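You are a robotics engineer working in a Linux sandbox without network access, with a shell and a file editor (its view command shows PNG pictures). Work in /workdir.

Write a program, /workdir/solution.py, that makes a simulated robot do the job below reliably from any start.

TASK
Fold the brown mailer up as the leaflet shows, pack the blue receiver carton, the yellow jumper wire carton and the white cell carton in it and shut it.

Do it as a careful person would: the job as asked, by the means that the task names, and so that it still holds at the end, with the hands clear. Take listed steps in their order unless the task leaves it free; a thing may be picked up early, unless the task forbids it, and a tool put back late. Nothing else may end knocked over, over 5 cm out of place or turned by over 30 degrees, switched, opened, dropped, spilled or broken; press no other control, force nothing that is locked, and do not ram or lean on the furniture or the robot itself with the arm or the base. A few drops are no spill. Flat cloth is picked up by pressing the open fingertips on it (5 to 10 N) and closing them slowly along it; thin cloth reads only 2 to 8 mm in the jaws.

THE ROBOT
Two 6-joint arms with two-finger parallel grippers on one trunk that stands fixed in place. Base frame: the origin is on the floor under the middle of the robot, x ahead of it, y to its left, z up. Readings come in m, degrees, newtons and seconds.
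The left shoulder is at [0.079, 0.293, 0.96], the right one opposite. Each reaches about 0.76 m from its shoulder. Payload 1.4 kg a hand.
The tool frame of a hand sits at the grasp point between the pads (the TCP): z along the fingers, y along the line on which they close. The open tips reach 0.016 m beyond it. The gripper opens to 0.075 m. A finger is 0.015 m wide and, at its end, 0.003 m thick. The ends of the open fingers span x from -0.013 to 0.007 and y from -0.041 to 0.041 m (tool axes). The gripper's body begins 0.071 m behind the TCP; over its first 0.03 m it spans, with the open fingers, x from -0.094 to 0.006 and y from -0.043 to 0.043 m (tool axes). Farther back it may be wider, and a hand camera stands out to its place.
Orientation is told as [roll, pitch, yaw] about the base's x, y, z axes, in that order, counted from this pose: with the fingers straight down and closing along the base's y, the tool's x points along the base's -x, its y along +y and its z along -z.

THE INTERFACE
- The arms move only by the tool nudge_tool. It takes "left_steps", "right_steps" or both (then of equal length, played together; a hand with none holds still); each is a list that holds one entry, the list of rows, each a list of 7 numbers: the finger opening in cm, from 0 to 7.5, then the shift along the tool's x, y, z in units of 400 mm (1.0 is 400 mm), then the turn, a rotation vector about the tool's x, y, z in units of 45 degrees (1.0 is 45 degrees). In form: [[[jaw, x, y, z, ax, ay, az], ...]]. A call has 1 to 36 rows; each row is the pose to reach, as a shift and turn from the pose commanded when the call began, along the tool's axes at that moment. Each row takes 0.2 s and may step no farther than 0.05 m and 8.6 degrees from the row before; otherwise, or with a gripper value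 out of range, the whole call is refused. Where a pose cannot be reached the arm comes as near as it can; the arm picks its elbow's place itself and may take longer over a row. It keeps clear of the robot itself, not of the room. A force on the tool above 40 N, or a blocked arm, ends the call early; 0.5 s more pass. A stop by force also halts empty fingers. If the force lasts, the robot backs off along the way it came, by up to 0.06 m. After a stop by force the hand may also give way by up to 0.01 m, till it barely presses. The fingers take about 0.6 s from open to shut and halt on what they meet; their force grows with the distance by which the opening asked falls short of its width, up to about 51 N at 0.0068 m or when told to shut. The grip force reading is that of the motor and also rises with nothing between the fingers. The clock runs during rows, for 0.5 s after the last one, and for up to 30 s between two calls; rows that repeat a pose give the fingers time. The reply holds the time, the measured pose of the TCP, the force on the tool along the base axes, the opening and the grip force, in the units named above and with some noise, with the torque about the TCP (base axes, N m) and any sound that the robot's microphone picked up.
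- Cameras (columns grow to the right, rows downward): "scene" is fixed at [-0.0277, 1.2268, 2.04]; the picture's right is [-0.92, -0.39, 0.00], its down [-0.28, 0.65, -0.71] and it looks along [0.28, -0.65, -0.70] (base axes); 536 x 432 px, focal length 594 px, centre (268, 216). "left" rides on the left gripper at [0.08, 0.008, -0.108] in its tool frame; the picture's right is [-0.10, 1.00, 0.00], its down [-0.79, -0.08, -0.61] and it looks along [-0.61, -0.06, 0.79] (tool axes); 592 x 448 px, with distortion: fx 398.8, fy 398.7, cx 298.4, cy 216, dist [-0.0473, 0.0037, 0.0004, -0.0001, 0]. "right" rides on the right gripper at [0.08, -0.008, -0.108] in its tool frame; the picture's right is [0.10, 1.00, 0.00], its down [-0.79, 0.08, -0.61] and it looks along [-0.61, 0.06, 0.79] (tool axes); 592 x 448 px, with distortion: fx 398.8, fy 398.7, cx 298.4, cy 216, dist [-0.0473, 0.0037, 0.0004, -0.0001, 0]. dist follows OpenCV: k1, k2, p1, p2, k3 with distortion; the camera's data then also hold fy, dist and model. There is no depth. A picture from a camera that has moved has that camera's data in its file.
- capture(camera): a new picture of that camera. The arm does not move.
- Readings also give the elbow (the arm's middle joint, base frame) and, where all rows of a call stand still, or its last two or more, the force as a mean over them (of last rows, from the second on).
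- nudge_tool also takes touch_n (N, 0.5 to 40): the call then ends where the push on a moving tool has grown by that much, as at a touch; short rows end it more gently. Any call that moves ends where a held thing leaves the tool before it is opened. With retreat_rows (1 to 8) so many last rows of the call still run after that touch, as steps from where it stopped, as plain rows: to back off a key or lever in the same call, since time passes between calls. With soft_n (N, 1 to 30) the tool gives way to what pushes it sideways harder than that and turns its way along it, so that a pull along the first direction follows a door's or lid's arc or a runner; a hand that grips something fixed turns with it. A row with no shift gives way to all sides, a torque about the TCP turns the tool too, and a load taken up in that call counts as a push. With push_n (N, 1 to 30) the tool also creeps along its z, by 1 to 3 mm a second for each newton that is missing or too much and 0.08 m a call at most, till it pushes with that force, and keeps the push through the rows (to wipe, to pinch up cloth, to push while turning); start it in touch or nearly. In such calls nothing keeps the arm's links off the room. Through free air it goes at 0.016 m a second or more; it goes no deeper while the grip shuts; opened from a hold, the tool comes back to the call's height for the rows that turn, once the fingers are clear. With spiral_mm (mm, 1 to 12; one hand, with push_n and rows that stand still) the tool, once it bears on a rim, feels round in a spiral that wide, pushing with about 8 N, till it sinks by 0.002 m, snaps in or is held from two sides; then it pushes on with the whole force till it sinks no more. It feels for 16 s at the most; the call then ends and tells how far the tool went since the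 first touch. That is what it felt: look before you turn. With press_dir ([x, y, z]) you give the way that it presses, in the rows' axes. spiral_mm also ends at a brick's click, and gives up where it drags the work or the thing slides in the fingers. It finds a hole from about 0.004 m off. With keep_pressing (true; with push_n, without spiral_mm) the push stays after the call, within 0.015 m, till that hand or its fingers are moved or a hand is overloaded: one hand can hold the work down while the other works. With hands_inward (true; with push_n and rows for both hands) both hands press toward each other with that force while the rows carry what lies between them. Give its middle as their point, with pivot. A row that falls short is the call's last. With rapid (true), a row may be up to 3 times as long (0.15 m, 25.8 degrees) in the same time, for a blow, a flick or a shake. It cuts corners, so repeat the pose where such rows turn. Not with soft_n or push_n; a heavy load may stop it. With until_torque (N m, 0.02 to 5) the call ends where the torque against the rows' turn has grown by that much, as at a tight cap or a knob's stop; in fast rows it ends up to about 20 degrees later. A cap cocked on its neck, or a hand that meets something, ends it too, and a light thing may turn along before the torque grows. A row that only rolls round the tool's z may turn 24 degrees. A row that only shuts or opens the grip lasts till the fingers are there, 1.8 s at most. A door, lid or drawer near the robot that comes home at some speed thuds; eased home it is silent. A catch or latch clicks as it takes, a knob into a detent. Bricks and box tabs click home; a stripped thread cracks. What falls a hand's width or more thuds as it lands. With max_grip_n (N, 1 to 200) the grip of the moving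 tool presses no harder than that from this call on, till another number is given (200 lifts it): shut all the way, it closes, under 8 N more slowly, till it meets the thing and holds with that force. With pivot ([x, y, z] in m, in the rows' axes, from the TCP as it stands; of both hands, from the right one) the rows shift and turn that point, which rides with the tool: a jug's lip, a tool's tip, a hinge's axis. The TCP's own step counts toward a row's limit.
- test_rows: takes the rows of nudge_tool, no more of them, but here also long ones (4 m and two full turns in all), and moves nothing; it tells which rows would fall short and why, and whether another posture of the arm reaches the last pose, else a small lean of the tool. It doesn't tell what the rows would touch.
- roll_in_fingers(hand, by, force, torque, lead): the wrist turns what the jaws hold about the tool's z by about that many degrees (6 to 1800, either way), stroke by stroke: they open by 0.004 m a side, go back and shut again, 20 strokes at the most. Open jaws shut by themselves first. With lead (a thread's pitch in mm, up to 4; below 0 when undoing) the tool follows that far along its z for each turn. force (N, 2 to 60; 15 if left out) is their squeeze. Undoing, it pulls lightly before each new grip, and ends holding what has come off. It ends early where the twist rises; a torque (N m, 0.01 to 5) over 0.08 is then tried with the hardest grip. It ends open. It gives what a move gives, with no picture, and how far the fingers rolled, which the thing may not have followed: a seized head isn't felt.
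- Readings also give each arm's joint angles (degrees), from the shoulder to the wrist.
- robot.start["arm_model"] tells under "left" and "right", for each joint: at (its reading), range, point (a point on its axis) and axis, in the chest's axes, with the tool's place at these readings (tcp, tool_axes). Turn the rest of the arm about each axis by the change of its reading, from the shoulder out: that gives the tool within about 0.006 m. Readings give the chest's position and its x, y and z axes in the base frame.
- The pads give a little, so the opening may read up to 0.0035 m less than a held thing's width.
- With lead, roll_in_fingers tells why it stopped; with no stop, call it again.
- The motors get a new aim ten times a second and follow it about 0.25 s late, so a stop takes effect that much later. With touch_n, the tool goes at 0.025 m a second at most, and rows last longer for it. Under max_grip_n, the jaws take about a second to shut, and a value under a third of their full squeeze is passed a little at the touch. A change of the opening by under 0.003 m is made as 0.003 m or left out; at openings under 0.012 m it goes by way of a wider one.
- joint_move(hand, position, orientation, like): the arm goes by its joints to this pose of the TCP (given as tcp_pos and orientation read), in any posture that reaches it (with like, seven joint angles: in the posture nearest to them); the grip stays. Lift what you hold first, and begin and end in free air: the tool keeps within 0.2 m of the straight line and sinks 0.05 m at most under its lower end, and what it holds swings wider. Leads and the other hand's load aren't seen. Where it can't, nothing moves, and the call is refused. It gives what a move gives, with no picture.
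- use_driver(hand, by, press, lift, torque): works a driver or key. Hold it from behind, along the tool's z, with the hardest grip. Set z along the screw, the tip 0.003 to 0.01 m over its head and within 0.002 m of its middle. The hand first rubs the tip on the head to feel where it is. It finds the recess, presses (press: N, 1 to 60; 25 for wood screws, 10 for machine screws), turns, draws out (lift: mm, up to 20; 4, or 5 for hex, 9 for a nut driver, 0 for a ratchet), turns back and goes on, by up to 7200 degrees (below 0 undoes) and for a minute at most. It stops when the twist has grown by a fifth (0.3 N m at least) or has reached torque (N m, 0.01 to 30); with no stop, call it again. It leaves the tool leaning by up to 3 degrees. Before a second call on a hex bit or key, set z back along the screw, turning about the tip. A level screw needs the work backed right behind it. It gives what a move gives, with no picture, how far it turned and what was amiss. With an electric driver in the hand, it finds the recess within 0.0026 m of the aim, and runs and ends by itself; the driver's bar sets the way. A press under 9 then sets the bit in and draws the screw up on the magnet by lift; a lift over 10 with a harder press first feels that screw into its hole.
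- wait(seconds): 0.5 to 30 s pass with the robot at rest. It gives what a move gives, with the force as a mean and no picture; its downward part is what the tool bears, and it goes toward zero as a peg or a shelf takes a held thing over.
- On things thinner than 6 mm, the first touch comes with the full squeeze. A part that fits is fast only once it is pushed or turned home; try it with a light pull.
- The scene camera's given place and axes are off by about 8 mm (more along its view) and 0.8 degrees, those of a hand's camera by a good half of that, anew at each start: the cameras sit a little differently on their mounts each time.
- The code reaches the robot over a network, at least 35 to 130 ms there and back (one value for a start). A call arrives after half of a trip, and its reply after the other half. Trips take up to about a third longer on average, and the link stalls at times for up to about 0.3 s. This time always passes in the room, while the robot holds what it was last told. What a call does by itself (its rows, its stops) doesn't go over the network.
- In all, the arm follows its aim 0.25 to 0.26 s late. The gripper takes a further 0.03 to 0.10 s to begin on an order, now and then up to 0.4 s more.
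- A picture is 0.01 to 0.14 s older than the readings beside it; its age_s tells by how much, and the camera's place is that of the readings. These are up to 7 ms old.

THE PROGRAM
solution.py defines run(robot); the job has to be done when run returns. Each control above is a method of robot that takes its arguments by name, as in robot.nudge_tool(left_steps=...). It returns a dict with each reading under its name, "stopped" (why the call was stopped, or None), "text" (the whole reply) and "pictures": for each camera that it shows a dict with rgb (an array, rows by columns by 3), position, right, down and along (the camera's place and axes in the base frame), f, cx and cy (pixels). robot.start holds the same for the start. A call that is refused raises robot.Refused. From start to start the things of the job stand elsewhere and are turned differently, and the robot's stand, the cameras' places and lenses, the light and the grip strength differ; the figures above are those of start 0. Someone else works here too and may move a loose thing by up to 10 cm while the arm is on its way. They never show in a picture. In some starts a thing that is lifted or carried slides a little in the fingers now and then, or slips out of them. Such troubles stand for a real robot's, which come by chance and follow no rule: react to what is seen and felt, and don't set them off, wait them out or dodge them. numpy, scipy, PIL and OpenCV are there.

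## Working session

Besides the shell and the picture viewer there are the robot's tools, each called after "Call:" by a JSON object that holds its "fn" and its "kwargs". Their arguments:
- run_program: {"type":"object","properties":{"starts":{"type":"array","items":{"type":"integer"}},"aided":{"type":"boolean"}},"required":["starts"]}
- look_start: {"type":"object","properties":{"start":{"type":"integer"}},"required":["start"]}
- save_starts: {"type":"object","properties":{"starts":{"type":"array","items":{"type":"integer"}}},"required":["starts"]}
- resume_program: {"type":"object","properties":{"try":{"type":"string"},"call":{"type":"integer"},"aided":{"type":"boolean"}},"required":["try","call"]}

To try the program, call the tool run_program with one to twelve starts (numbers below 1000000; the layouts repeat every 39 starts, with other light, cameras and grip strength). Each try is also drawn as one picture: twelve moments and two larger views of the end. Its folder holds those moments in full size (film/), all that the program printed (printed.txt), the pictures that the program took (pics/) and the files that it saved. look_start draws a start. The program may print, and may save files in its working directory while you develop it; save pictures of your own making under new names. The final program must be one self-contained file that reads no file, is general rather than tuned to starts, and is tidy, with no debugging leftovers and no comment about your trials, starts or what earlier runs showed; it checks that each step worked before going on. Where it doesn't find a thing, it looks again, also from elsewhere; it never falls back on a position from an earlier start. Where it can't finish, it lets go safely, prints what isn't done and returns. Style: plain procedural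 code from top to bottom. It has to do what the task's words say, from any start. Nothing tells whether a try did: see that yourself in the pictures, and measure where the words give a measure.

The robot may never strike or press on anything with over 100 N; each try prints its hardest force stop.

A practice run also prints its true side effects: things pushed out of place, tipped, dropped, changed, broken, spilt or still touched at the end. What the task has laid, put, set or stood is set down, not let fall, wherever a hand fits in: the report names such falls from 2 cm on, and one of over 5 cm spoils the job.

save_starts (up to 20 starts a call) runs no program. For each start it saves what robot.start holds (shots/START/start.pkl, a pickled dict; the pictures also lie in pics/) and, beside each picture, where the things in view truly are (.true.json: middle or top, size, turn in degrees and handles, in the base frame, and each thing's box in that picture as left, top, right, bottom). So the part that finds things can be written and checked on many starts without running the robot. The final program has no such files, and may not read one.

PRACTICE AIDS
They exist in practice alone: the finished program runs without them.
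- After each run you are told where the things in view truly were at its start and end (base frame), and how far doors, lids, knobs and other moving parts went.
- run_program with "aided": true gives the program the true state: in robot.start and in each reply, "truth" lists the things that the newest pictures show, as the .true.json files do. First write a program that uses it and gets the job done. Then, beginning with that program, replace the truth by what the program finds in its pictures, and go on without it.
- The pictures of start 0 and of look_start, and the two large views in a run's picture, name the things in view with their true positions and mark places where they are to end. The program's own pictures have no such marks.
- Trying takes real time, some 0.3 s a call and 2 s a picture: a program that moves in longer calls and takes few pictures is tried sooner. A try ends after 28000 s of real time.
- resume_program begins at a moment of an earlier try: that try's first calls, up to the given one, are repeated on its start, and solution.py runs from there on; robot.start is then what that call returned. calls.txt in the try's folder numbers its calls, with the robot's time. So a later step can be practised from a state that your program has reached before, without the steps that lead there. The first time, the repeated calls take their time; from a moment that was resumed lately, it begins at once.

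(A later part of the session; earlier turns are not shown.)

```bash
cd /workdir && ls
```

```text
__pycache__
build.py
crop.py
dev.py
e.py
fit0.pkl
fit0.py
fit1.py
fitcol.py
fitcol2.py
geo.py
gview.py
kin.py
l.sh
last.sh
lib0.py
mont.py
mot.py
o1.py
off.py
pics
roll.py
runs
shape.py
shots
solution.py
src
src_old
start0
summ.py
tops.py
truth.py
v
vis0.py
```

```bash
cd /workdir && wc -l src/* && cat src/a_core.py src/b_0model.py
```

```text
  356 src/a_core.py
   43 src/b_0model.py
  194 src/b_vision.py
   96 src/c_calib.py
  230 src/d_fold.py
  184 src/e_sides.py
  165 src/f_pack.py
  118 src/g_lid.py
   87 src/h_main.py
 1473 total
import re

import numpy as np
import cv2
from scipy.ndimage import map_coordinates
from scipy.optimize import least_squares
from scipy.spatial.transform import Rotation

HANDS = ("left", "right")
SIDE = {"left": -1, "right": 1}
TABLE = 0.740
BOARD = 0.003
TIP = np.array([0.0, 0.0, 0.016])
DOWN = np.diag([-1.0, 1.0, -1.0])
JOINTS = [0, 1, 3, 4, 5, 6]
STIFFNESS = np.array([80.0, 80.0, 80.0, 10.0, 10.0, 10.0])
X, Y, Z = np.eye(3)
GRIPPER_BODY = np.array([(x, y, z) for x in (-0.094, 0.008) for y in (-0.045, 0.045) for z in (-0.075, -0.107)])
GRIPPER_CAMERA = np.array([(x, y, z) for x in (0.072, 0.104) for y in (-0.022, 0.022) for z in (-0.12, -0.152)])

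world = {}
arms = {}


class Unfinished(Exception):
    """A step that could not be done."""


class Hindered(Exception):
    """A move that ended before its goal."""


# ---------------------------------------------------------------- geometry

def turn(vector):
    """The rotation matrix of a rotation vector."""
    return cv2.Rodrigues(np.asarray(vector, float))[0]


def spin(axis, degrees):
    return turn(np.asarray(axis, float) * np.radians(degrees))


def turn_of(matrix):
    return Rotation.from_matrix(matrix).as_rotvec()


def unit(vector):
    vector = np.asarray(vector, float)
    return vector / np.linalg.norm(vector, axis=-1, keepdims=True)


def frame(axes=np.eye(3), origin=(0, 0, 0)):
    result = np.eye(4)
    result[:3, :3] = axes
    result[:3, 3] = origin
    return result


def place(pose, points):
    return np.asarray(points, float) @ pose[:3, :3].T + pose[:3, 3]


def flat_frame(x, y, angle, z=TABLE):
    return frame(turn(Z * angle), (x, y, z))


def heading(pose):
    return np.arctan2(pose[1, 0], pose[0, 0])


def wrap(angle):
    return (angle + np.pi) % (2 * np.pi) - np.pi


def blend(a, b, share):
    step = turn_of(b[:3, :3] @ a[:3, :3].T)
    return frame(turn(step * share) @ a[:3, :3], a[:3, 3] + share * (b[:3, 3] - a[:3, 3]))


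def gap(a, b):
    """Distance in m and angle in degrees between two poses."""
    return (np.linalg.norm(a[:3, 3] - b[:3, 3]),
            np.degrees(np.linalg.norm(turn_of(a[:3, :3] @ b[:3, :3].T))))


def shifted(pose, step):
    return frame(pose[:3, :3], pose[:3, 3] + step)


# -------------------------------------------------------------- kinematics

def forward(hand, q, jacobian=False):
    """The pose of the fingertips at the joint angles q."""
    arm = arms[hand]
    axes, origin = np.eye(3), np.zeros(3)
    points, lines = np.empty((6, 3)), np.empty((6, 3))
    for i in range(6):
        point, line = arm["point"][i], arm["axis"][i]
        points[i], lines[i] = axes @ point + origin, axes @ line
        axes = axes @ turn(line * (q[i] - arm["at"][i]))
        origin = points[i] - axes @ point
    pose = frame(axes, origin) @ arm["home"]
    if jacobian:
        return pose, np.vstack([np.cross(lines, pose[:3, 3] - points).T, lines.T])
    return pose


def inverse(hand, pose, q):
    """Joint angles near q for a pose of the fingertips, and by how much they miss it."""
    low, high = arms[hand]["range"].T
    weight = np.array([1, 1, 1, 0.1, 0.1, 0.1])
    q = np.array(q, float)
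    for _ in range(40):
        now, jacobian = forward(hand, q, True)
        error = weight * np.r_[pose[:3, 3] - now[:3, 3], turn_of(pose[:3, :3] @ now[:3, :3].T)]
        if np.linalg.norm(error) < 1e-5:
            break
        jacobian = jacobian * weight[:, None]
        push = jacobian.T @ error
        jacobian[:, ((q <= low) & (push < 0)) | ((q >= high) & (push > 0))] = 0
        step = jacobian.T @ np.linalg.solve(jacobian @ jacobian.T + 1e-5 * np.eye(6), error)
        if np.abs(step).max() < 1e-6:
            break
        q = np.clip(q + step * min(1, 0.3 / np.abs(step).max()), low, high)
    return q, np.linalg.norm(error)


def read_pose(hand):
    reply = world["reply"]
    axes = Rotation.from_euler("xyz", reply[hand + "_orientation"], degrees=True).as_matrix() @ DOWN
    return frame(axes, reply[hand + "_tcp_pos"] + axes @ TIP)


def read_joints(hand):
    q = np.radians(np.array(world["reply"][hand + "_joint angles"])[JOINTS])
    return inverse(hand, read_pose(hand), q)[0]


def true_pose(hand):
    """Where the fingertips are, by the readings and the calibration."""
    return forward(hand, read_joints(hand) + arms[hand]["offset"])


def set_up(robot):
    world.update(robot=robot, reply=robot.start, clicks=0, carrying=False)
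    chest = np.array([0.0, 0.0, round(robot.start["chest position"][2], 3)])
    for hand in HANDS:
        model = robot.start["arm_model"][hand]
        axes = Rotation.from_matrix(np.array(model["tool_axes"]).T).as_matrix()
        arms[hand] = arm = {
            "at": np.radians(np.array(model["at"])[JOINTS]),
            "range": np.radians(np.array(model["range"])[JOINTS]),
            "point": np.array(model["point"])[JOINTS] + chest,
            "axis": unit(np.array(model["axis"])[JOINTS]),
            "home": frame(axes, model["tcp"] + chest + axes @ TIP),
            "offset": np.zeros(6),
            "friction": np.radians([0.35, 1.3, 1.0, 1.3, 1.1, 1.0]),
            "sag": np.zeros(6),
            "lead": np.zeros(6),
            "force": np.zeros(6),
            "jaw": 0.075,
            "mount": camera_mount(hand),
            "lags": [],
        }
        arm["q"] = read_joints(hand)
        arm["goal"] = arm["sent"] = forward(hand, arm["q"])


def camera_mount(hand):
    """The nominal pose of a hand's camera in the frame of the fingertips."""
    side = SIDE[hand]
    right, along = unit([0.1 * side, 1.0, 0.0]), unit([-0.6094, 0.0609 * side, 0.7905])
    axes = Rotation.from_matrix(np.array([right, np.cross(along, right), along]).T).as_matrix()
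    return frame(axes, np.array([0.08, -0.008 * side, -0.108]) - TIP)


# ------------------------------------------------------------------ motion

def send(aims, **options):
    """Plays lists of (commanded pose, opening), one for each moving hand."""
    to_tcp = frame(origin=-TIP)
    while any(aims.values()):
        aims, steps = within_steps(aims), {}
        for hand, rows in aims.items():
            back = np.linalg.inv(arms[hand]["sent"] @ to_tcp)
            steps[hand + "_steps"] = [[]]
            for pose, jaw in rows[:36]:
                step = back @ pose @ to_tcp
                row = np.r_[100 * jaw, step[:3, 3] / 0.4, turn_of(step[:3, :3]) / np.radians(45)]
                steps[hand + "_steps"][0].append(row.tolist())
                arms[hand]["sent"], arms[hand]["jaw"] = pose, jaw
        reply = world["reply"] = world["robot"].nudge_tool(**steps, **options)
        world["clicks"] += reply["text"].count("click")
        trouble = reply["stopped"] or ("a pose was out of reach" if "out of reach" in reply["text"] else "")
        played = 36
        if "left the tool" in trouble and not world["carrying"]:
            for hand, rows in aims.items():
                arms[hand]["sent"] = adopt_pose(hand)
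            played = max(1, int((re.findall(r"row (\d+)", trouble) or [1])[0]) - 1)
        elif trouble:
            for hand in aims:
                synchronise(hand)
            raise Hindered(trouble)
        aims = {hand: rows[played:] for hand, rows in aims.items()}


def adopt_pose(hand):
    """Makes the pose that the arm is commanded to known, by a joint move to where it stands."""
    pose = forward(hand, read_joints(hand))
    angles = Rotation.from_matrix(pose[:3, :3] @ DOWN).as_euler("xyz", degrees=True)
    try:
        world["reply"] = world["robot"].joint_move(hand=hand, position=place(pose, -TIP).tolist(), orientation=angles.tolist(),
                                                   like=world["reply"][hand + "_joint angles"])
    except world["robot"].Refused:
        pass
    return pose


def synchronise(hand):
    """Gives up the arm's goal for the pose in which it stands."""
    arm = arms[hand]
    arm.update(q=read_joints(hand) + arm["offset"], lead=np.zeros(6), force=np.zeros(6))
    arm.update(sent=adopt_pose(hand), goal=forward(hand, arm["q"]))


def command(hand):
    """The pose to ask for, so that the soft joints come to rest at their goal and bear the wanted force."""
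    arm = arms[hand]
    low, high = arm["range"].T
    strain = forward(hand, arm["q"], True)[1].T @ arm["force"] / STIFFNESS
    q = arm["q"] - arm["offset"] + arm["lead"] + arm["sag"] + strain
    return forward(hand, np.clip(q, low + 0.002, high - 0.002))


def plan(hand, stops, speed, jaw):
    """Rows through poses or (pose, force or wrench) pairs, with a lead on each joint that makes up for its friction."""
    arm = arms[hand]
    rows = []
    for stop in stops:
        pose, force = stop if isinstance(stop, tuple) else (stop, np.zeros(3))
        force = np.r_[force, np.zeros(6 - len(force))]
        begin, before = arm["goal"], arm["force"]
        distance, angle = gap(begin, pose)
        count = int(np.ceil(max(1, distance / (0.2 * speed) - 0.01, angle / 5.5, np.linalg.norm(force - before) / 3)))
        for share in np.arange(1, count + 1) / count:
            q = inverse(hand, blend(begin, pose, share), arm["q"])[0]
            limit = np.maximum(arm["friction"], np.abs(arm["lead"]))
            arm["lead"] = np.clip(arm["lead"] + 8 * (q - arm["q"]), -limit, limit)
            if np.abs(q - arm["q"]).max() > 1e-3:
                arm["lead"] = np.clip(arm["lead"], -arm["friction"], arm["friction"])
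            arm["q"], arm["force"] = q, before + share * (force - before)
            rows.append((command(hand), jaw))
        arm["goal"] = pose
    return rows


def within_steps(aims):
    """Splits rows, for all hands alike, wherever one would step too far."""
    result = {hand: [] for hand in aims}
    last = {hand: arms[hand]["sent"] for hand in aims}
    for row in zip(*aims.values()):
        now = dict(zip(aims, row))
        parts = max(int(np.ceil((np.array(gap(last[hand], now[hand][0])) / (0.045, 8.0)).max())) for hand in aims)
        parts = max(parts, 1)
        for hand, (pose, jaw) in now.items():
            result[hand] += [(blend(last[hand], pose, (k + 1) / parts), jaw) for k in range(parts)]
            last[hand] = pose
    return result


def move(paths, speed=0.15, jaw=None, rest=0, **options):
    """Takes the fingertips of one hand or both through lists of poses."""
    aims = {}
    for hand, poses in paths.items():
        opening = jaw.get(hand) if isinstance(jaw, dict) else jaw
        rows = plan(hand, poses, speed, arms[hand]["jaw"] if opening is None else opening)
        aims[hand] = rows
    count = max(len(rows) for rows in aims.values()) + rest
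    send({hand: rows + rows[-1:] * (count - len(rows)) for hand, rows in aims.items()}, **options)


def go(hand, *poses, speed=0.2, jaw=None, rest=0):
    move({hand: list(poses)}, speed, jaw, rest)


def settle(*hands, within=0.0012):
    """Corrects what friction has left of a move through free air."""
    for _ in range(4):
        aims = {}
        for hand in hands:
            arm = arms[hand]
            if gap(true_pose(hand), forward(hand, arm["q"]))[0] < within:
                continue
            error = arm["q"] - arm["offset"] - read_joints(hand)
            held = (arm["lead"] + error) * np.sign(error)
            fresh = np.sign(error) * np.maximum(held, 0.85 * arm["friction"])
            arm["lead"] = np.where(np.abs(error) > np.radians(0.1), fresh, arm["lead"] * 0.8)
            aims[hand] = [(command(hand), arm["jaw"])] * 3
        if not aims:
            return
        send(aims)


def reachable(hand, poses, margin=3.0):
    """Whether the arm can go straight through the poses and stay clear of its joints' limits."""
    arm = arms[hand]
    q, begin = arm["q"], arm["goal"]
    low, high = arm["range"].T
    for pose in poses:
        for share in (0.25, 0.5, 0.75, 1.0):
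            q, miss = inverse(hand, blend(begin, pose, share), q)
            if miss > 1e-4:
                return False
        if np.minimum(q - low, high - q).min() < np.radians(margin):
            return False
        begin = pose
    return True


def tool(position, yaw=0.0, pitch=0.0, roll=0.0):
    """A pose of the fingertips: straight down, then rolled, pitched and turned."""
    return frame(spin(Z, yaw) @ spin(Y, pitch) @ spin(X, roll) @ DOWN, position)


def bearing(hand, point):
    base = arms[hand]["point"][0]
    return np.degrees(np.arctan2(point[1] - base[1], point[0] - base[0]))


def solve(hand, pose, margin=3.0):
    """Joint angles for a pose that keep clear of the joints' limits, or None."""
    low, high = arms[hand]["range"].T
    for twist in (0.0, 1.5, -1.5):
        q, miss = inverse(hand, pose, np.array([np.radians(bearing(hand, pose[:3, 3])), 0.6, 1.6, 0.9, 1.57, twist]))
        if miss < 1e-4 and np.minimum(q - low, high - q).min() > np.radians(margin):
            return q
    return None


def fits(hand, pose, margin=8.0):
    """Whether the arm reaches a pose with room to spare and the gripper stays clear of the robot's own shelf."""
    corners = place(pose, np.vstack([GRIPPER_BODY, GRIPPER_CAMERA]))
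    return bool(np.all((corners[:, 0] > 0.18) | (corners[:, 2] > 0.93))) and solve(hand, pose, margin) is not None


def travel(hand, pose, jaw=None, speed=0.25, rest=0):
    """Goes to a pose by turning each joint evenly, and no lower than the straight line."""
    begin, end = arms[hand]["q"], solve(hand, pose, 0.5)
    if end is None:
        raise Hindered("a pose was out of reach")
    shares = np.linspace(0, 1, 2 + int(np.abs(end - begin).max() / 0.2))[1:]
    poses = [forward(hand, begin + (end - begin) * share) for share in shares]
    for stop, share in zip(poses, shares):
        stop[2, 3] = max(stop[2, 3], arms[hand]["goal"][2, 3] * (1 - share) + pose[2, 3] * share)
    go(hand, *poses, speed=speed, jaw=jaw, rest=rest)
# -------------------------------------------------------------- the mailer
# Its frame: the middle of the base's underside, x to the right wall, y to the lid. Each panel is told as it
# lies in the flat blank: the panel it hangs on, the way that leads away from that, the crease's distance
# from the middle, and its corners in mm. Panels that come in pairs end in "+" and "-".

def both_halves(half):
    return half + [(-x, y) for x, y in half[::-1]]


def make_panels():
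    middle = {
        "base": (None, Y, 0, both_halves([(90.9, -54), (90.9, 54)])),
        "front": ("base", -Y, 54, both_halves([(0, -106.6), (7, -109.6), (10, -116.6), (87.3, -116.6), (87.3, -54)])),
        "back": ("base", Y, 54, both_halves([(87.3, 54), (87.3, 117.2)])),
        "lid": ("back", Y, 117.2, both_halves([(79.3, 117.2), (79.3, 222)])),
        "tuck": ("lid", Y, 222, both_halves([(76, 222), (76, 265), (71, 277), (60, 281.5)]))}
    paired = {
        "front ear": ("front", 87.3, [(87.3, -114.8), (111, -113.5), (135.6, -100), (135.6, -61), (132, -58), (87.3, -58)]),
        "back ear": ("back", 87.3, [(87.3, 58), (132, 58), (135.6, 61), (135.6, 100), (111, 113.5), (87.3, 114.8)]),
        "wing": ("lid", 79.3, [(79.3, 118), (90, 120), (101, 125.5), (111, 133), (122, 146), (133, 164), (133, 196),
                               (79.3, 216)]),
        "outer": ("base", 90.9, [(90.9, -55.5), (153.9, -55.5), (153.9, 55.5), (90.9, 55.5)]),
        "top": ("outer", 153.9, [(153.9, -52.3), (160.6, -52.3), (160.6, 52.3), (153.9, 52.3)]),
        "inner": ("top", 160.6, [(160.6, -52), (220.3, -48.3), (220.3, 48.3), (160.6, 52)])}
    panels = {name: (parent, way, crease / 1000, np.array(corners) / 1000)
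              for name, (parent, way, crease, corners) in middle.items()}
    for sign, side in (("+", 1), ("-", -1)):
        for name, (parent, crease, corners) in paired.items():
            panels[name + sign] = (parent + sign if parent in paired else parent, side * X, crease / 1000,
                                   np.array(corners[::side]) * (side, 1) / 1000)
    return panels


PANELS = make_panels()


def panel_poses(box, angles):
    """For each panel, the pose that takes it from the flat blank to where it is at these crease angles."""
    poses = {None: box}
    for name, (parent, way, crease, _) in PANELS.items():
        axes, pivot = spin(np.cross(way, Z), angles.get(name, 0.0)), way * crease + Z * BOARD / 2
        poses[name] = poses[parent] @ frame(axes, pivot - axes @ pivot)
    return poses
```

```bash
cd /workdir && cat src/b_vision.py src/c_calib.py
```

```text
# ----------------------------------------------------------------- cameras

def take(name):
    """A picture with its lens and, for a hand's camera, the joint angles that go with it."""
    data = world["robot"].capture(camera=name)["pictures"][name]
    return view_of(name, data)


def view_of(name, data):
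    axes = Rotation.from_matrix(np.array([data["right"], data["down"], data["along"]]).T).as_matrix()
    view = {"name": name, "rgb": np.asarray(data["rgb"]), "pose": frame(axes, data["position"]),
            "focal": np.array([data["f"], data.get("fy", data["f"])]),
            "centre": np.array([data["cx"], data["cy"]]) - 0.5,
            "lens": np.array(data.get("dist", np.zeros(5)), float)}
    if name in HANDS:
        arm = arms[name]
        view["q"] = inverse(name, view["pose"] @ np.linalg.inv(camera_mount(name)), read_joints(name))[0]
        view["jaw"] = world["reply"][name + "_grip_width"]
        view["pose"] = forward(name, view["q"] + arm["offset"]) @ arm["mount"]
    elif "scene" in world:
        view["pose"] = world["scene"]
    view["free"] = free_pixels(view)
    return view


def project(view, points, pose=None):
    pose = view["pose"] if pose is None else pose
    local = (np.asarray(points) - pose[:3, 3]) @ pose[:3, :3]
    depth = np.maximum(local[..., 2], 1e-3)
    x, y = local[..., 0] / depth, local[..., 1] / depth
    square = np.minimum(x * x + y * y, 2.0)
    k1, k2, p1, p2, k3 = view["lens"]
    gain = 1 + square * (k1 + square * (k2 + square * k3))
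    bent = np.stack([x * gain + 2 * p1 * x * y + p2 * (square + 2 * x * x),
                     y * gain + 2 * p2 * x * y + p1 * (square + 2 * y * y)], -1)
    return bent * view["focal"] + view["centre"]


def sample(image, pixels, outside=np.nan, order=1):
    return map_coordinates(image, [pixels[..., 1], pixels[..., 0]], order=order, cval=outside)


FINGER = np.array([(0.0065, 0.0, 0.0), (0.0065, 0.0025, 0.0), (-0.006, 0.0, 0.0), (-0.006, 0.0025, 0.0),
                   (0.0065, 0.0, -0.075), (0.0065, 0.027, -0.072), (-0.075, 0.0, -0.062), (-0.075, 0.027, -0.062)])


def finger_corners(jaw):
    return [(FINGER + (0, jaw / 2, 0)) * (1, side, 1) for side in (-1, 1)]


def free_pixels(view):
    """Zero where the camera's own gripper may be in the picture."""
    free = np.ones(view["rgb"].shape[:2], np.uint8)
    if view["name"] in HANDS:
        arm = arms[view["name"]]
        body = [(x, y, -0.072) for x in (0.004, -0.09) for y in (-0.06, 0.06)] + [(0.004, y, -0.1) for y in (-0.06, 0.06)]
        for corners in finger_corners(view["jaw"]) + [np.array(body)]:
            pixels = project(view, corners, arm["mount"]).clip(-2000, 2000)
            cv2.fillConvexPoly(free, cv2.convexHull(pixels.round().astype(np.int32)), 0)
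        width = 7 if arm.get("calibrated") else 41
        free = cv2.erode(free, cv2.getStructuringElement(cv2.MORPH_ELLIPSE, (width, width)))
    return free


def top_view(view, image, xs, ys, z, pose=np.eye(4)):
    """An image as seen on a level grid; NaN where the camera doesn't see the grid."""
    gx, gy = np.meshgrid(xs, ys)
    pixels = project(view, place(pose, np.stack([gx, gy, np.full_like(gx, z)], -1)))
    return np.where(sample(view["free"], pixels, 0, 0) > 0, sample(image, pixels), np.nan)


def warmth(view, blur=0.8):
    """Log of red over blue: about 0.45 on card and 0 on the table."""
    rgb = cv2.GaussianBlur(view["rgb"].astype(np.float32), (0, 0), blur) + 4
    return np.log(rgb[..., 0] / rgb[..., 2])


def card_votes(view):
    """+1 where the picture has the card's colour, -1 on plain grey, 0 where it can't tell."""
    rgb = cv2.GaussianBlur(view["rgb"].astype(np.float32), (0, 0), 1.0) + 4
    warm, red = np.log(rgb[..., 0] / rgb[..., 2]), np.log(rgb[..., 0] / rgb[..., 1])
    lit = rgb[..., 1] > 0.45 * np.percentile(rgb[..., 1], 80)
    card = (warm > 0.2) & (warm < 0.7) & (red > 0) & (red < 0.27)
    return np.where(lit, np.where(card, 1.0, -1.0), 0.0).astype(np.float32)


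# --------------------------------------------------------------- the blank
# Its frame: the middle of the base's underside, x to the right wall, y to the lid.

HALF_OUTLINE = np.array([
    (10, -116.6), (87.3, -116.6), (87.3, -114.8), (111, -113.5), (135.6, -100), (135.6, -61), (132, -58),
    (90, -58), (90, -55.5), (153.9, -55.5), (153.9, -52.3), (220.3, -48.3), (220.3, 48.3), (153.9, 52.3),
    (153.9, 55.5), (90, 55.5), (90, 58), (132, 58), (135.6, 61), (135.6, 100), (111, 113.5), (87.3, 114.8),
    (80, 118), (90, 120), (101, 125.5), (111, 133), (122, 146), (133, 164), (133, 196), (81, 215.5),
    (81, 222), (76, 222), (76, 265), (71, 277), (60, 281.5), (0, 281.5)]) / 1000
OUTLINE = np.vstack([HALF_OUTLINE, HALF_OUTLINE[::-1] * (-1, 1)])
SLOT = np.array([(82, 17), (82, 39), (86.5, 39), (86.5, 17)]) / 1000


def outline_marks():
    """Points along the blank's cut edges and slots, with their outward directions."""
    edges = list(zip(HALF_OUTLINE, HALF_OUTLINE[1:]))
    for slot in (SLOT, SLOT[::-1] * (1, -1)):
        edges += list(zip(slot, np.roll(slot, -1, 0)))
    points, outward = [], []
    for a, b in edges:
        length = np.linalg.norm(b - a)
        if length < 0.008 or 0.055 < abs(a[1]) < 0.059 and a[1] == b[1]:
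            continue
        for along in np.arange(0.003, length - 0.0029, 0.005):
            for side in (1, -1):
                points.append(np.r_[(a + (b - a) * along / length) * (side, 1), BOARD])
                outward.append(np.array([(b[1] - a[1]) * side, a[0] - b[0], 0]) / length)
    return np.array(points), np.array(outward)


def search_blank(views):
    """The flat blank's rough pose and how well it fits, by matching its shape to the card's colour."""
    cell = 0.005
    xs, ys = np.arange(-0.15, 1.0, cell), np.arange(-0.5, 0.8, cell)
    votes = sum(np.nan_to_num(top_view(v, card_votes(v), xs, ys, TABLE + BOARD)) for v in views)
    votes = np.clip(votes, -1, 1).astype(np.float32)
    half, best = 64, (-1, None)
    for angle in np.radians(np.arange(0, 360, 3)):
        shape = np.zeros((2 * half + 1,) * 2, np.uint8)
        corners = OUTLINE @ turn(Z * angle)[:2, :2].T / cell + half
        cv2.fillPoly(shape, [(corners * 16).round().astype(np.int32)], 1, shift=4)
        rim = cv2.dilate(shape, np.ones((9, 9), np.uint8)) - shape
        pattern = (0.5 * shape / shape.sum() - 0.5 * rim / rim.sum()).astype(np.float32)
        _, score, _, (i, j) = cv2.minMaxLoc(cv2.matchTemplate(votes, pattern, cv2.TM_CCORR))
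        if score > best[0]:
            best = (score, flat_frame(xs[i + half], ys[j + half], angle))
    return best[1], best[0]


def find_edges(view, image, points, outward, reach, least, pose=None):
    """Seeks a fall of the image across each mark; gives the marks found, their pixels and directions."""
    pixels = project(view, points, pose)
    along = project(view, points + np.cross(Z, outward) * 1e-3, pose) - pixels
    across = unit(along[:, ::-1] * (1, -1) + 1e-9)
    across *= np.sign(((project(view, points + outward * 1e-3, pose) - pixels) * across).sum(1))[:, None]
    steps = np.arange(-reach - 1, reach + 1.01, 0.25)
    line = pixels[:, None] + steps[:, None] * across[:, None]
    profile = sample(image, line)
    fall = np.nan_to_num(profile[:, :-8] - profile[:, 8:]) * sample(view["free"], line[:, 4:-4], 0, 0)
    index = fall.argmax(1)
    found = (fall.max(1) > least) & (index > 0) & (index < fall.shape[1] - 1)
    found &= sample(view["free"], pixels, 0, 0) > 0
    return found, (pixels + steps[4:-4][index][:, None] * across)[found], across[found]


def nudged(pose, change):
    return frame(turn(change[:3]) @ pose[:3, :3], pose[:3, 3] + change[3:])


def fit_camera(view, blank, reaches=(30, 18, 10, 5, 3, 2)):
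    """Fits the camera's pose to the blank's edges; keeps the edges found in the view."""
    rgb = cv2.GaussianBlur(view["rgb"].astype(np.float32), (0, 0), 0.8)
    image = rgb[..., 0] - rgb[..., 2]
    marks, outward = outline_marks()
    points, outward = place(blank, marks), outward @ blank[:3, :3].T
    pose = view["pose"]
    for reach in reaches:
        found, pixels, across = find_edges(view, image, points, outward, reach, 12, pose)
        if found.sum() < 30:
            return False

        def misses(change):
            now = nudged(pose, change)
            prior = np.r_[turn_of(now[:3, :3] @ view["pose"][:3, :3].T) / 0.03, (now - view["pose"])[:3, 3] / 0.008]
            return np.r_[((project(view, points[found], now) - pixels) * across).sum(1), prior * reach / 4]

        fit = least_squares(misses, np.zeros(6), loss="cauchy", f_scale=max(0.5, reach / 4))
        pose = nudged(pose, fit.x)
    good = np.abs(fit.fun[:-6]) < 1.2
    view.update(fitted=pose, marks=marks[found][good], pixels=pixels[good], across=across[good])
    seen = sample(view["free"], project(view, points, pose), 0, 0).sum()
    return good.sum() > max(40, 0.55 * seen)


def fingertip_pixels(views):
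    """Where the two open fingers end in a hand's pictures."""
    grey = np.percentile([view["rgb"].astype(np.float32).mean(2) for view in views], 70, axis=0)
    mount = camera_mount(views[0]["name"])
    tips = []
    for corners in finger_corners(views[0]["jaw"]):
        u, v = project(views[0], corners[0], mount).round().astype(int)
        patch = cv2.resize(grey[v - 35:v + 55, u - 45:u + 45], None, fx=4, fy=4, interpolation=cv2.INTER_CUBIC)
        dark = patch < (np.percentile(patch[240:], 10) + np.median(patch[:80])) / 2
        _, labels, stats, _ = cv2.connectedComponentsWithStats(dark.astype(np.uint8))
        rows, columns = np.nonzero(labels == 1 + stats[1:, cv2.CC_STAT_AREA].argmax())
        end = np.argsort(rows, kind="stable")[:600]
        tips.append((np.array([columns[end].mean(), rows[end].mean()]) + 0.5) / 4 - 0.5 + (u - 45, v - 35))
    return np.array(tips)
# ------------------------------------------------------------- calibration

def park_pose(hand):
    side = SIDE[hand]
    return tool((0.25, -0.36 * side, 0.93), yaw=15 * side)


def looking_pose(hand, target, distance, yaw, pitch, roll=0.0):
    """A pose from which the hand's camera has the target in the clear part of its picture."""
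    camera = tool((0, 0, 0), yaw, pitch, roll) @ arms[hand]["mount"]
    sight = camera[:3, :3] @ unit([0, -0.2, 1])
    return tool(target - distance * sight - camera[:3, 3], yaw, pitch, roll)


def survey(hand, blank):
    """Pictures of the flat blank from varied postures."""
    arm = arms[hand]
    target = place(blank, (0, 0.03, BOARD))
    views = []
    for yaw, pitch, roll, distance in ((0, 5, 0, 0.36), (-55, 0, 15, 0.26), (-25, -15, -15, 0.30),
                                       (10, 20, 0, 0.24), (30, -10, 15, 0.32), (65, 5, -10, 0.26)):
        for share in (1.0, 0.7, 0.4, 0.0):
            pose = looking_pose(hand, target, distance, bearing(hand, target) + share * yaw,
                                share * pitch - 12 * (1 - share), share * roll)
            if pose[2, 3] > TABLE + 0.05 and reachable(hand, [pose]) and fits(hand, pose, 3):
                before = arm["q"]
                go(hand, pose, speed=0.2, jaw=0.075, rest=3)
                arm["lags"].append((np.sign(arm["lead"]) * (np.abs(arm["lead"]) > 0.9 * arm["friction"]),
                                    inverse(hand, arm["sent"], arm["q"])[0] - read_joints(hand)))
                view = take(hand)
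                if fit_camera(view, blank):
                    views.append(view)
                break
    return views


def learn_friction(hand):
    """Friction and sag of each joint, from how far it stayed behind its commands."""
    arm = arms[hand]
    ways, lags = np.array(arm["lags"]).transpose(1, 2, 0)
    for joint, (way, lag) in enumerate(zip(ways, lags)):
        terms = np.vstack([np.c_[way, np.ones(len(way))][way != 0], np.eye(2)])
        values = np.r_[lag[way != 0], arm["friction"][joint], arm["sag"][joint]]
        arm["friction"][joint], arm["sag"][joint] = np.linalg.lstsq(terms, values, rcond=None)[0]


def calibrate(views, blank):
    """Finds the joints' zero errors, the cameras' mounts and the blank's pose from pictures of it."""
    hands = [hand for hand in HANDS if any(view["name"] == hand for view in views)]
    own = {hand: [view for view in views if view["name"] == hand] for hand in hands}
    tips = {hand: fingertip_pixels(own[hand]) for hand in hands}
    tip_marks = np.array([(0.0047, side * (0.0375 + 0.0012), 0) for side in (-1, 1)])
    middle = np.array([0, 0.03, BOARD])

    def unpack(values):
        parts = dict(zip(hands, values[3:].reshape(-1, 12)))
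        moved = flat_frame(blank[0, 3] + values[0], blank[1, 3] + values[1], heading(blank) + values[2])
        return moved, {hand: (part[:6], nudged(camera_mount(hand), part[6:]), part) for hand, part in parts.items()}

    def misses(values):
        moved, parts = unpack(values)
        result = []
        for hand, (offset, mount, part) in parts.items():
            result += [part[:6] / 0.025, part[6:9] / 0.006, part[9:] / 0.003,
                       (project(own[hand][0], tip_marks, mount) - tips[hand]).ravel() / 0.5]
            for view in own[hand]:
                error = np.linalg.inv(moved) @ forward(hand, view["q"] + offset) @ mount @ view["sees"]
                result += [(place(error, middle) - middle) / 0.0008, turn_of(error[:3, :3]) / 0.005]
        return np.concatenate(result)

    for view in views:
        view.setdefault("sees", np.linalg.inv(view["fitted"]) @ blank)
    fit = least_squares(misses, np.zeros(3 + 12 * len(hands)), loss="soft_l1", f_scale=2.0, x_scale=0.01)
    moved, parts = unpack(fit.x)
    for hand, (offset, mount, _) in parts.items():
        arm = arms[hand]
        arm["q"] = arm["q"] - arm["offset"] + offset
        arm.update(offset=offset, mount=mount, calibrated=True, goal=forward(hand, arm["q"]))
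    world["calibration"] = np.sqrt(np.mean(fit.fun ** 2))
    return moved


def find_mailer():
    """Finds the flat blank and calibrates both arms and all cameras on it."""
    for hand in HANDS:
        synchronise(hand)
    move({hand: [park_pose(hand)] for hand in HANDS}, 0.2, 0.075, 2)
    scene = take("scene")
    blank, score = search_blank([scene] + [take(hand) for hand in HANDS])
    views = []
    for hand in HANDS:
        views += survey(hand, blank)
        travel(hand, park_pose(hand))
        learn_friction(hand)
    world.update(box=calibrate(views, blank), angles={})
    log("found", score, len(views), world["calibration"], world["box"][:2, 3], np.degrees(heading(world["box"])))
```

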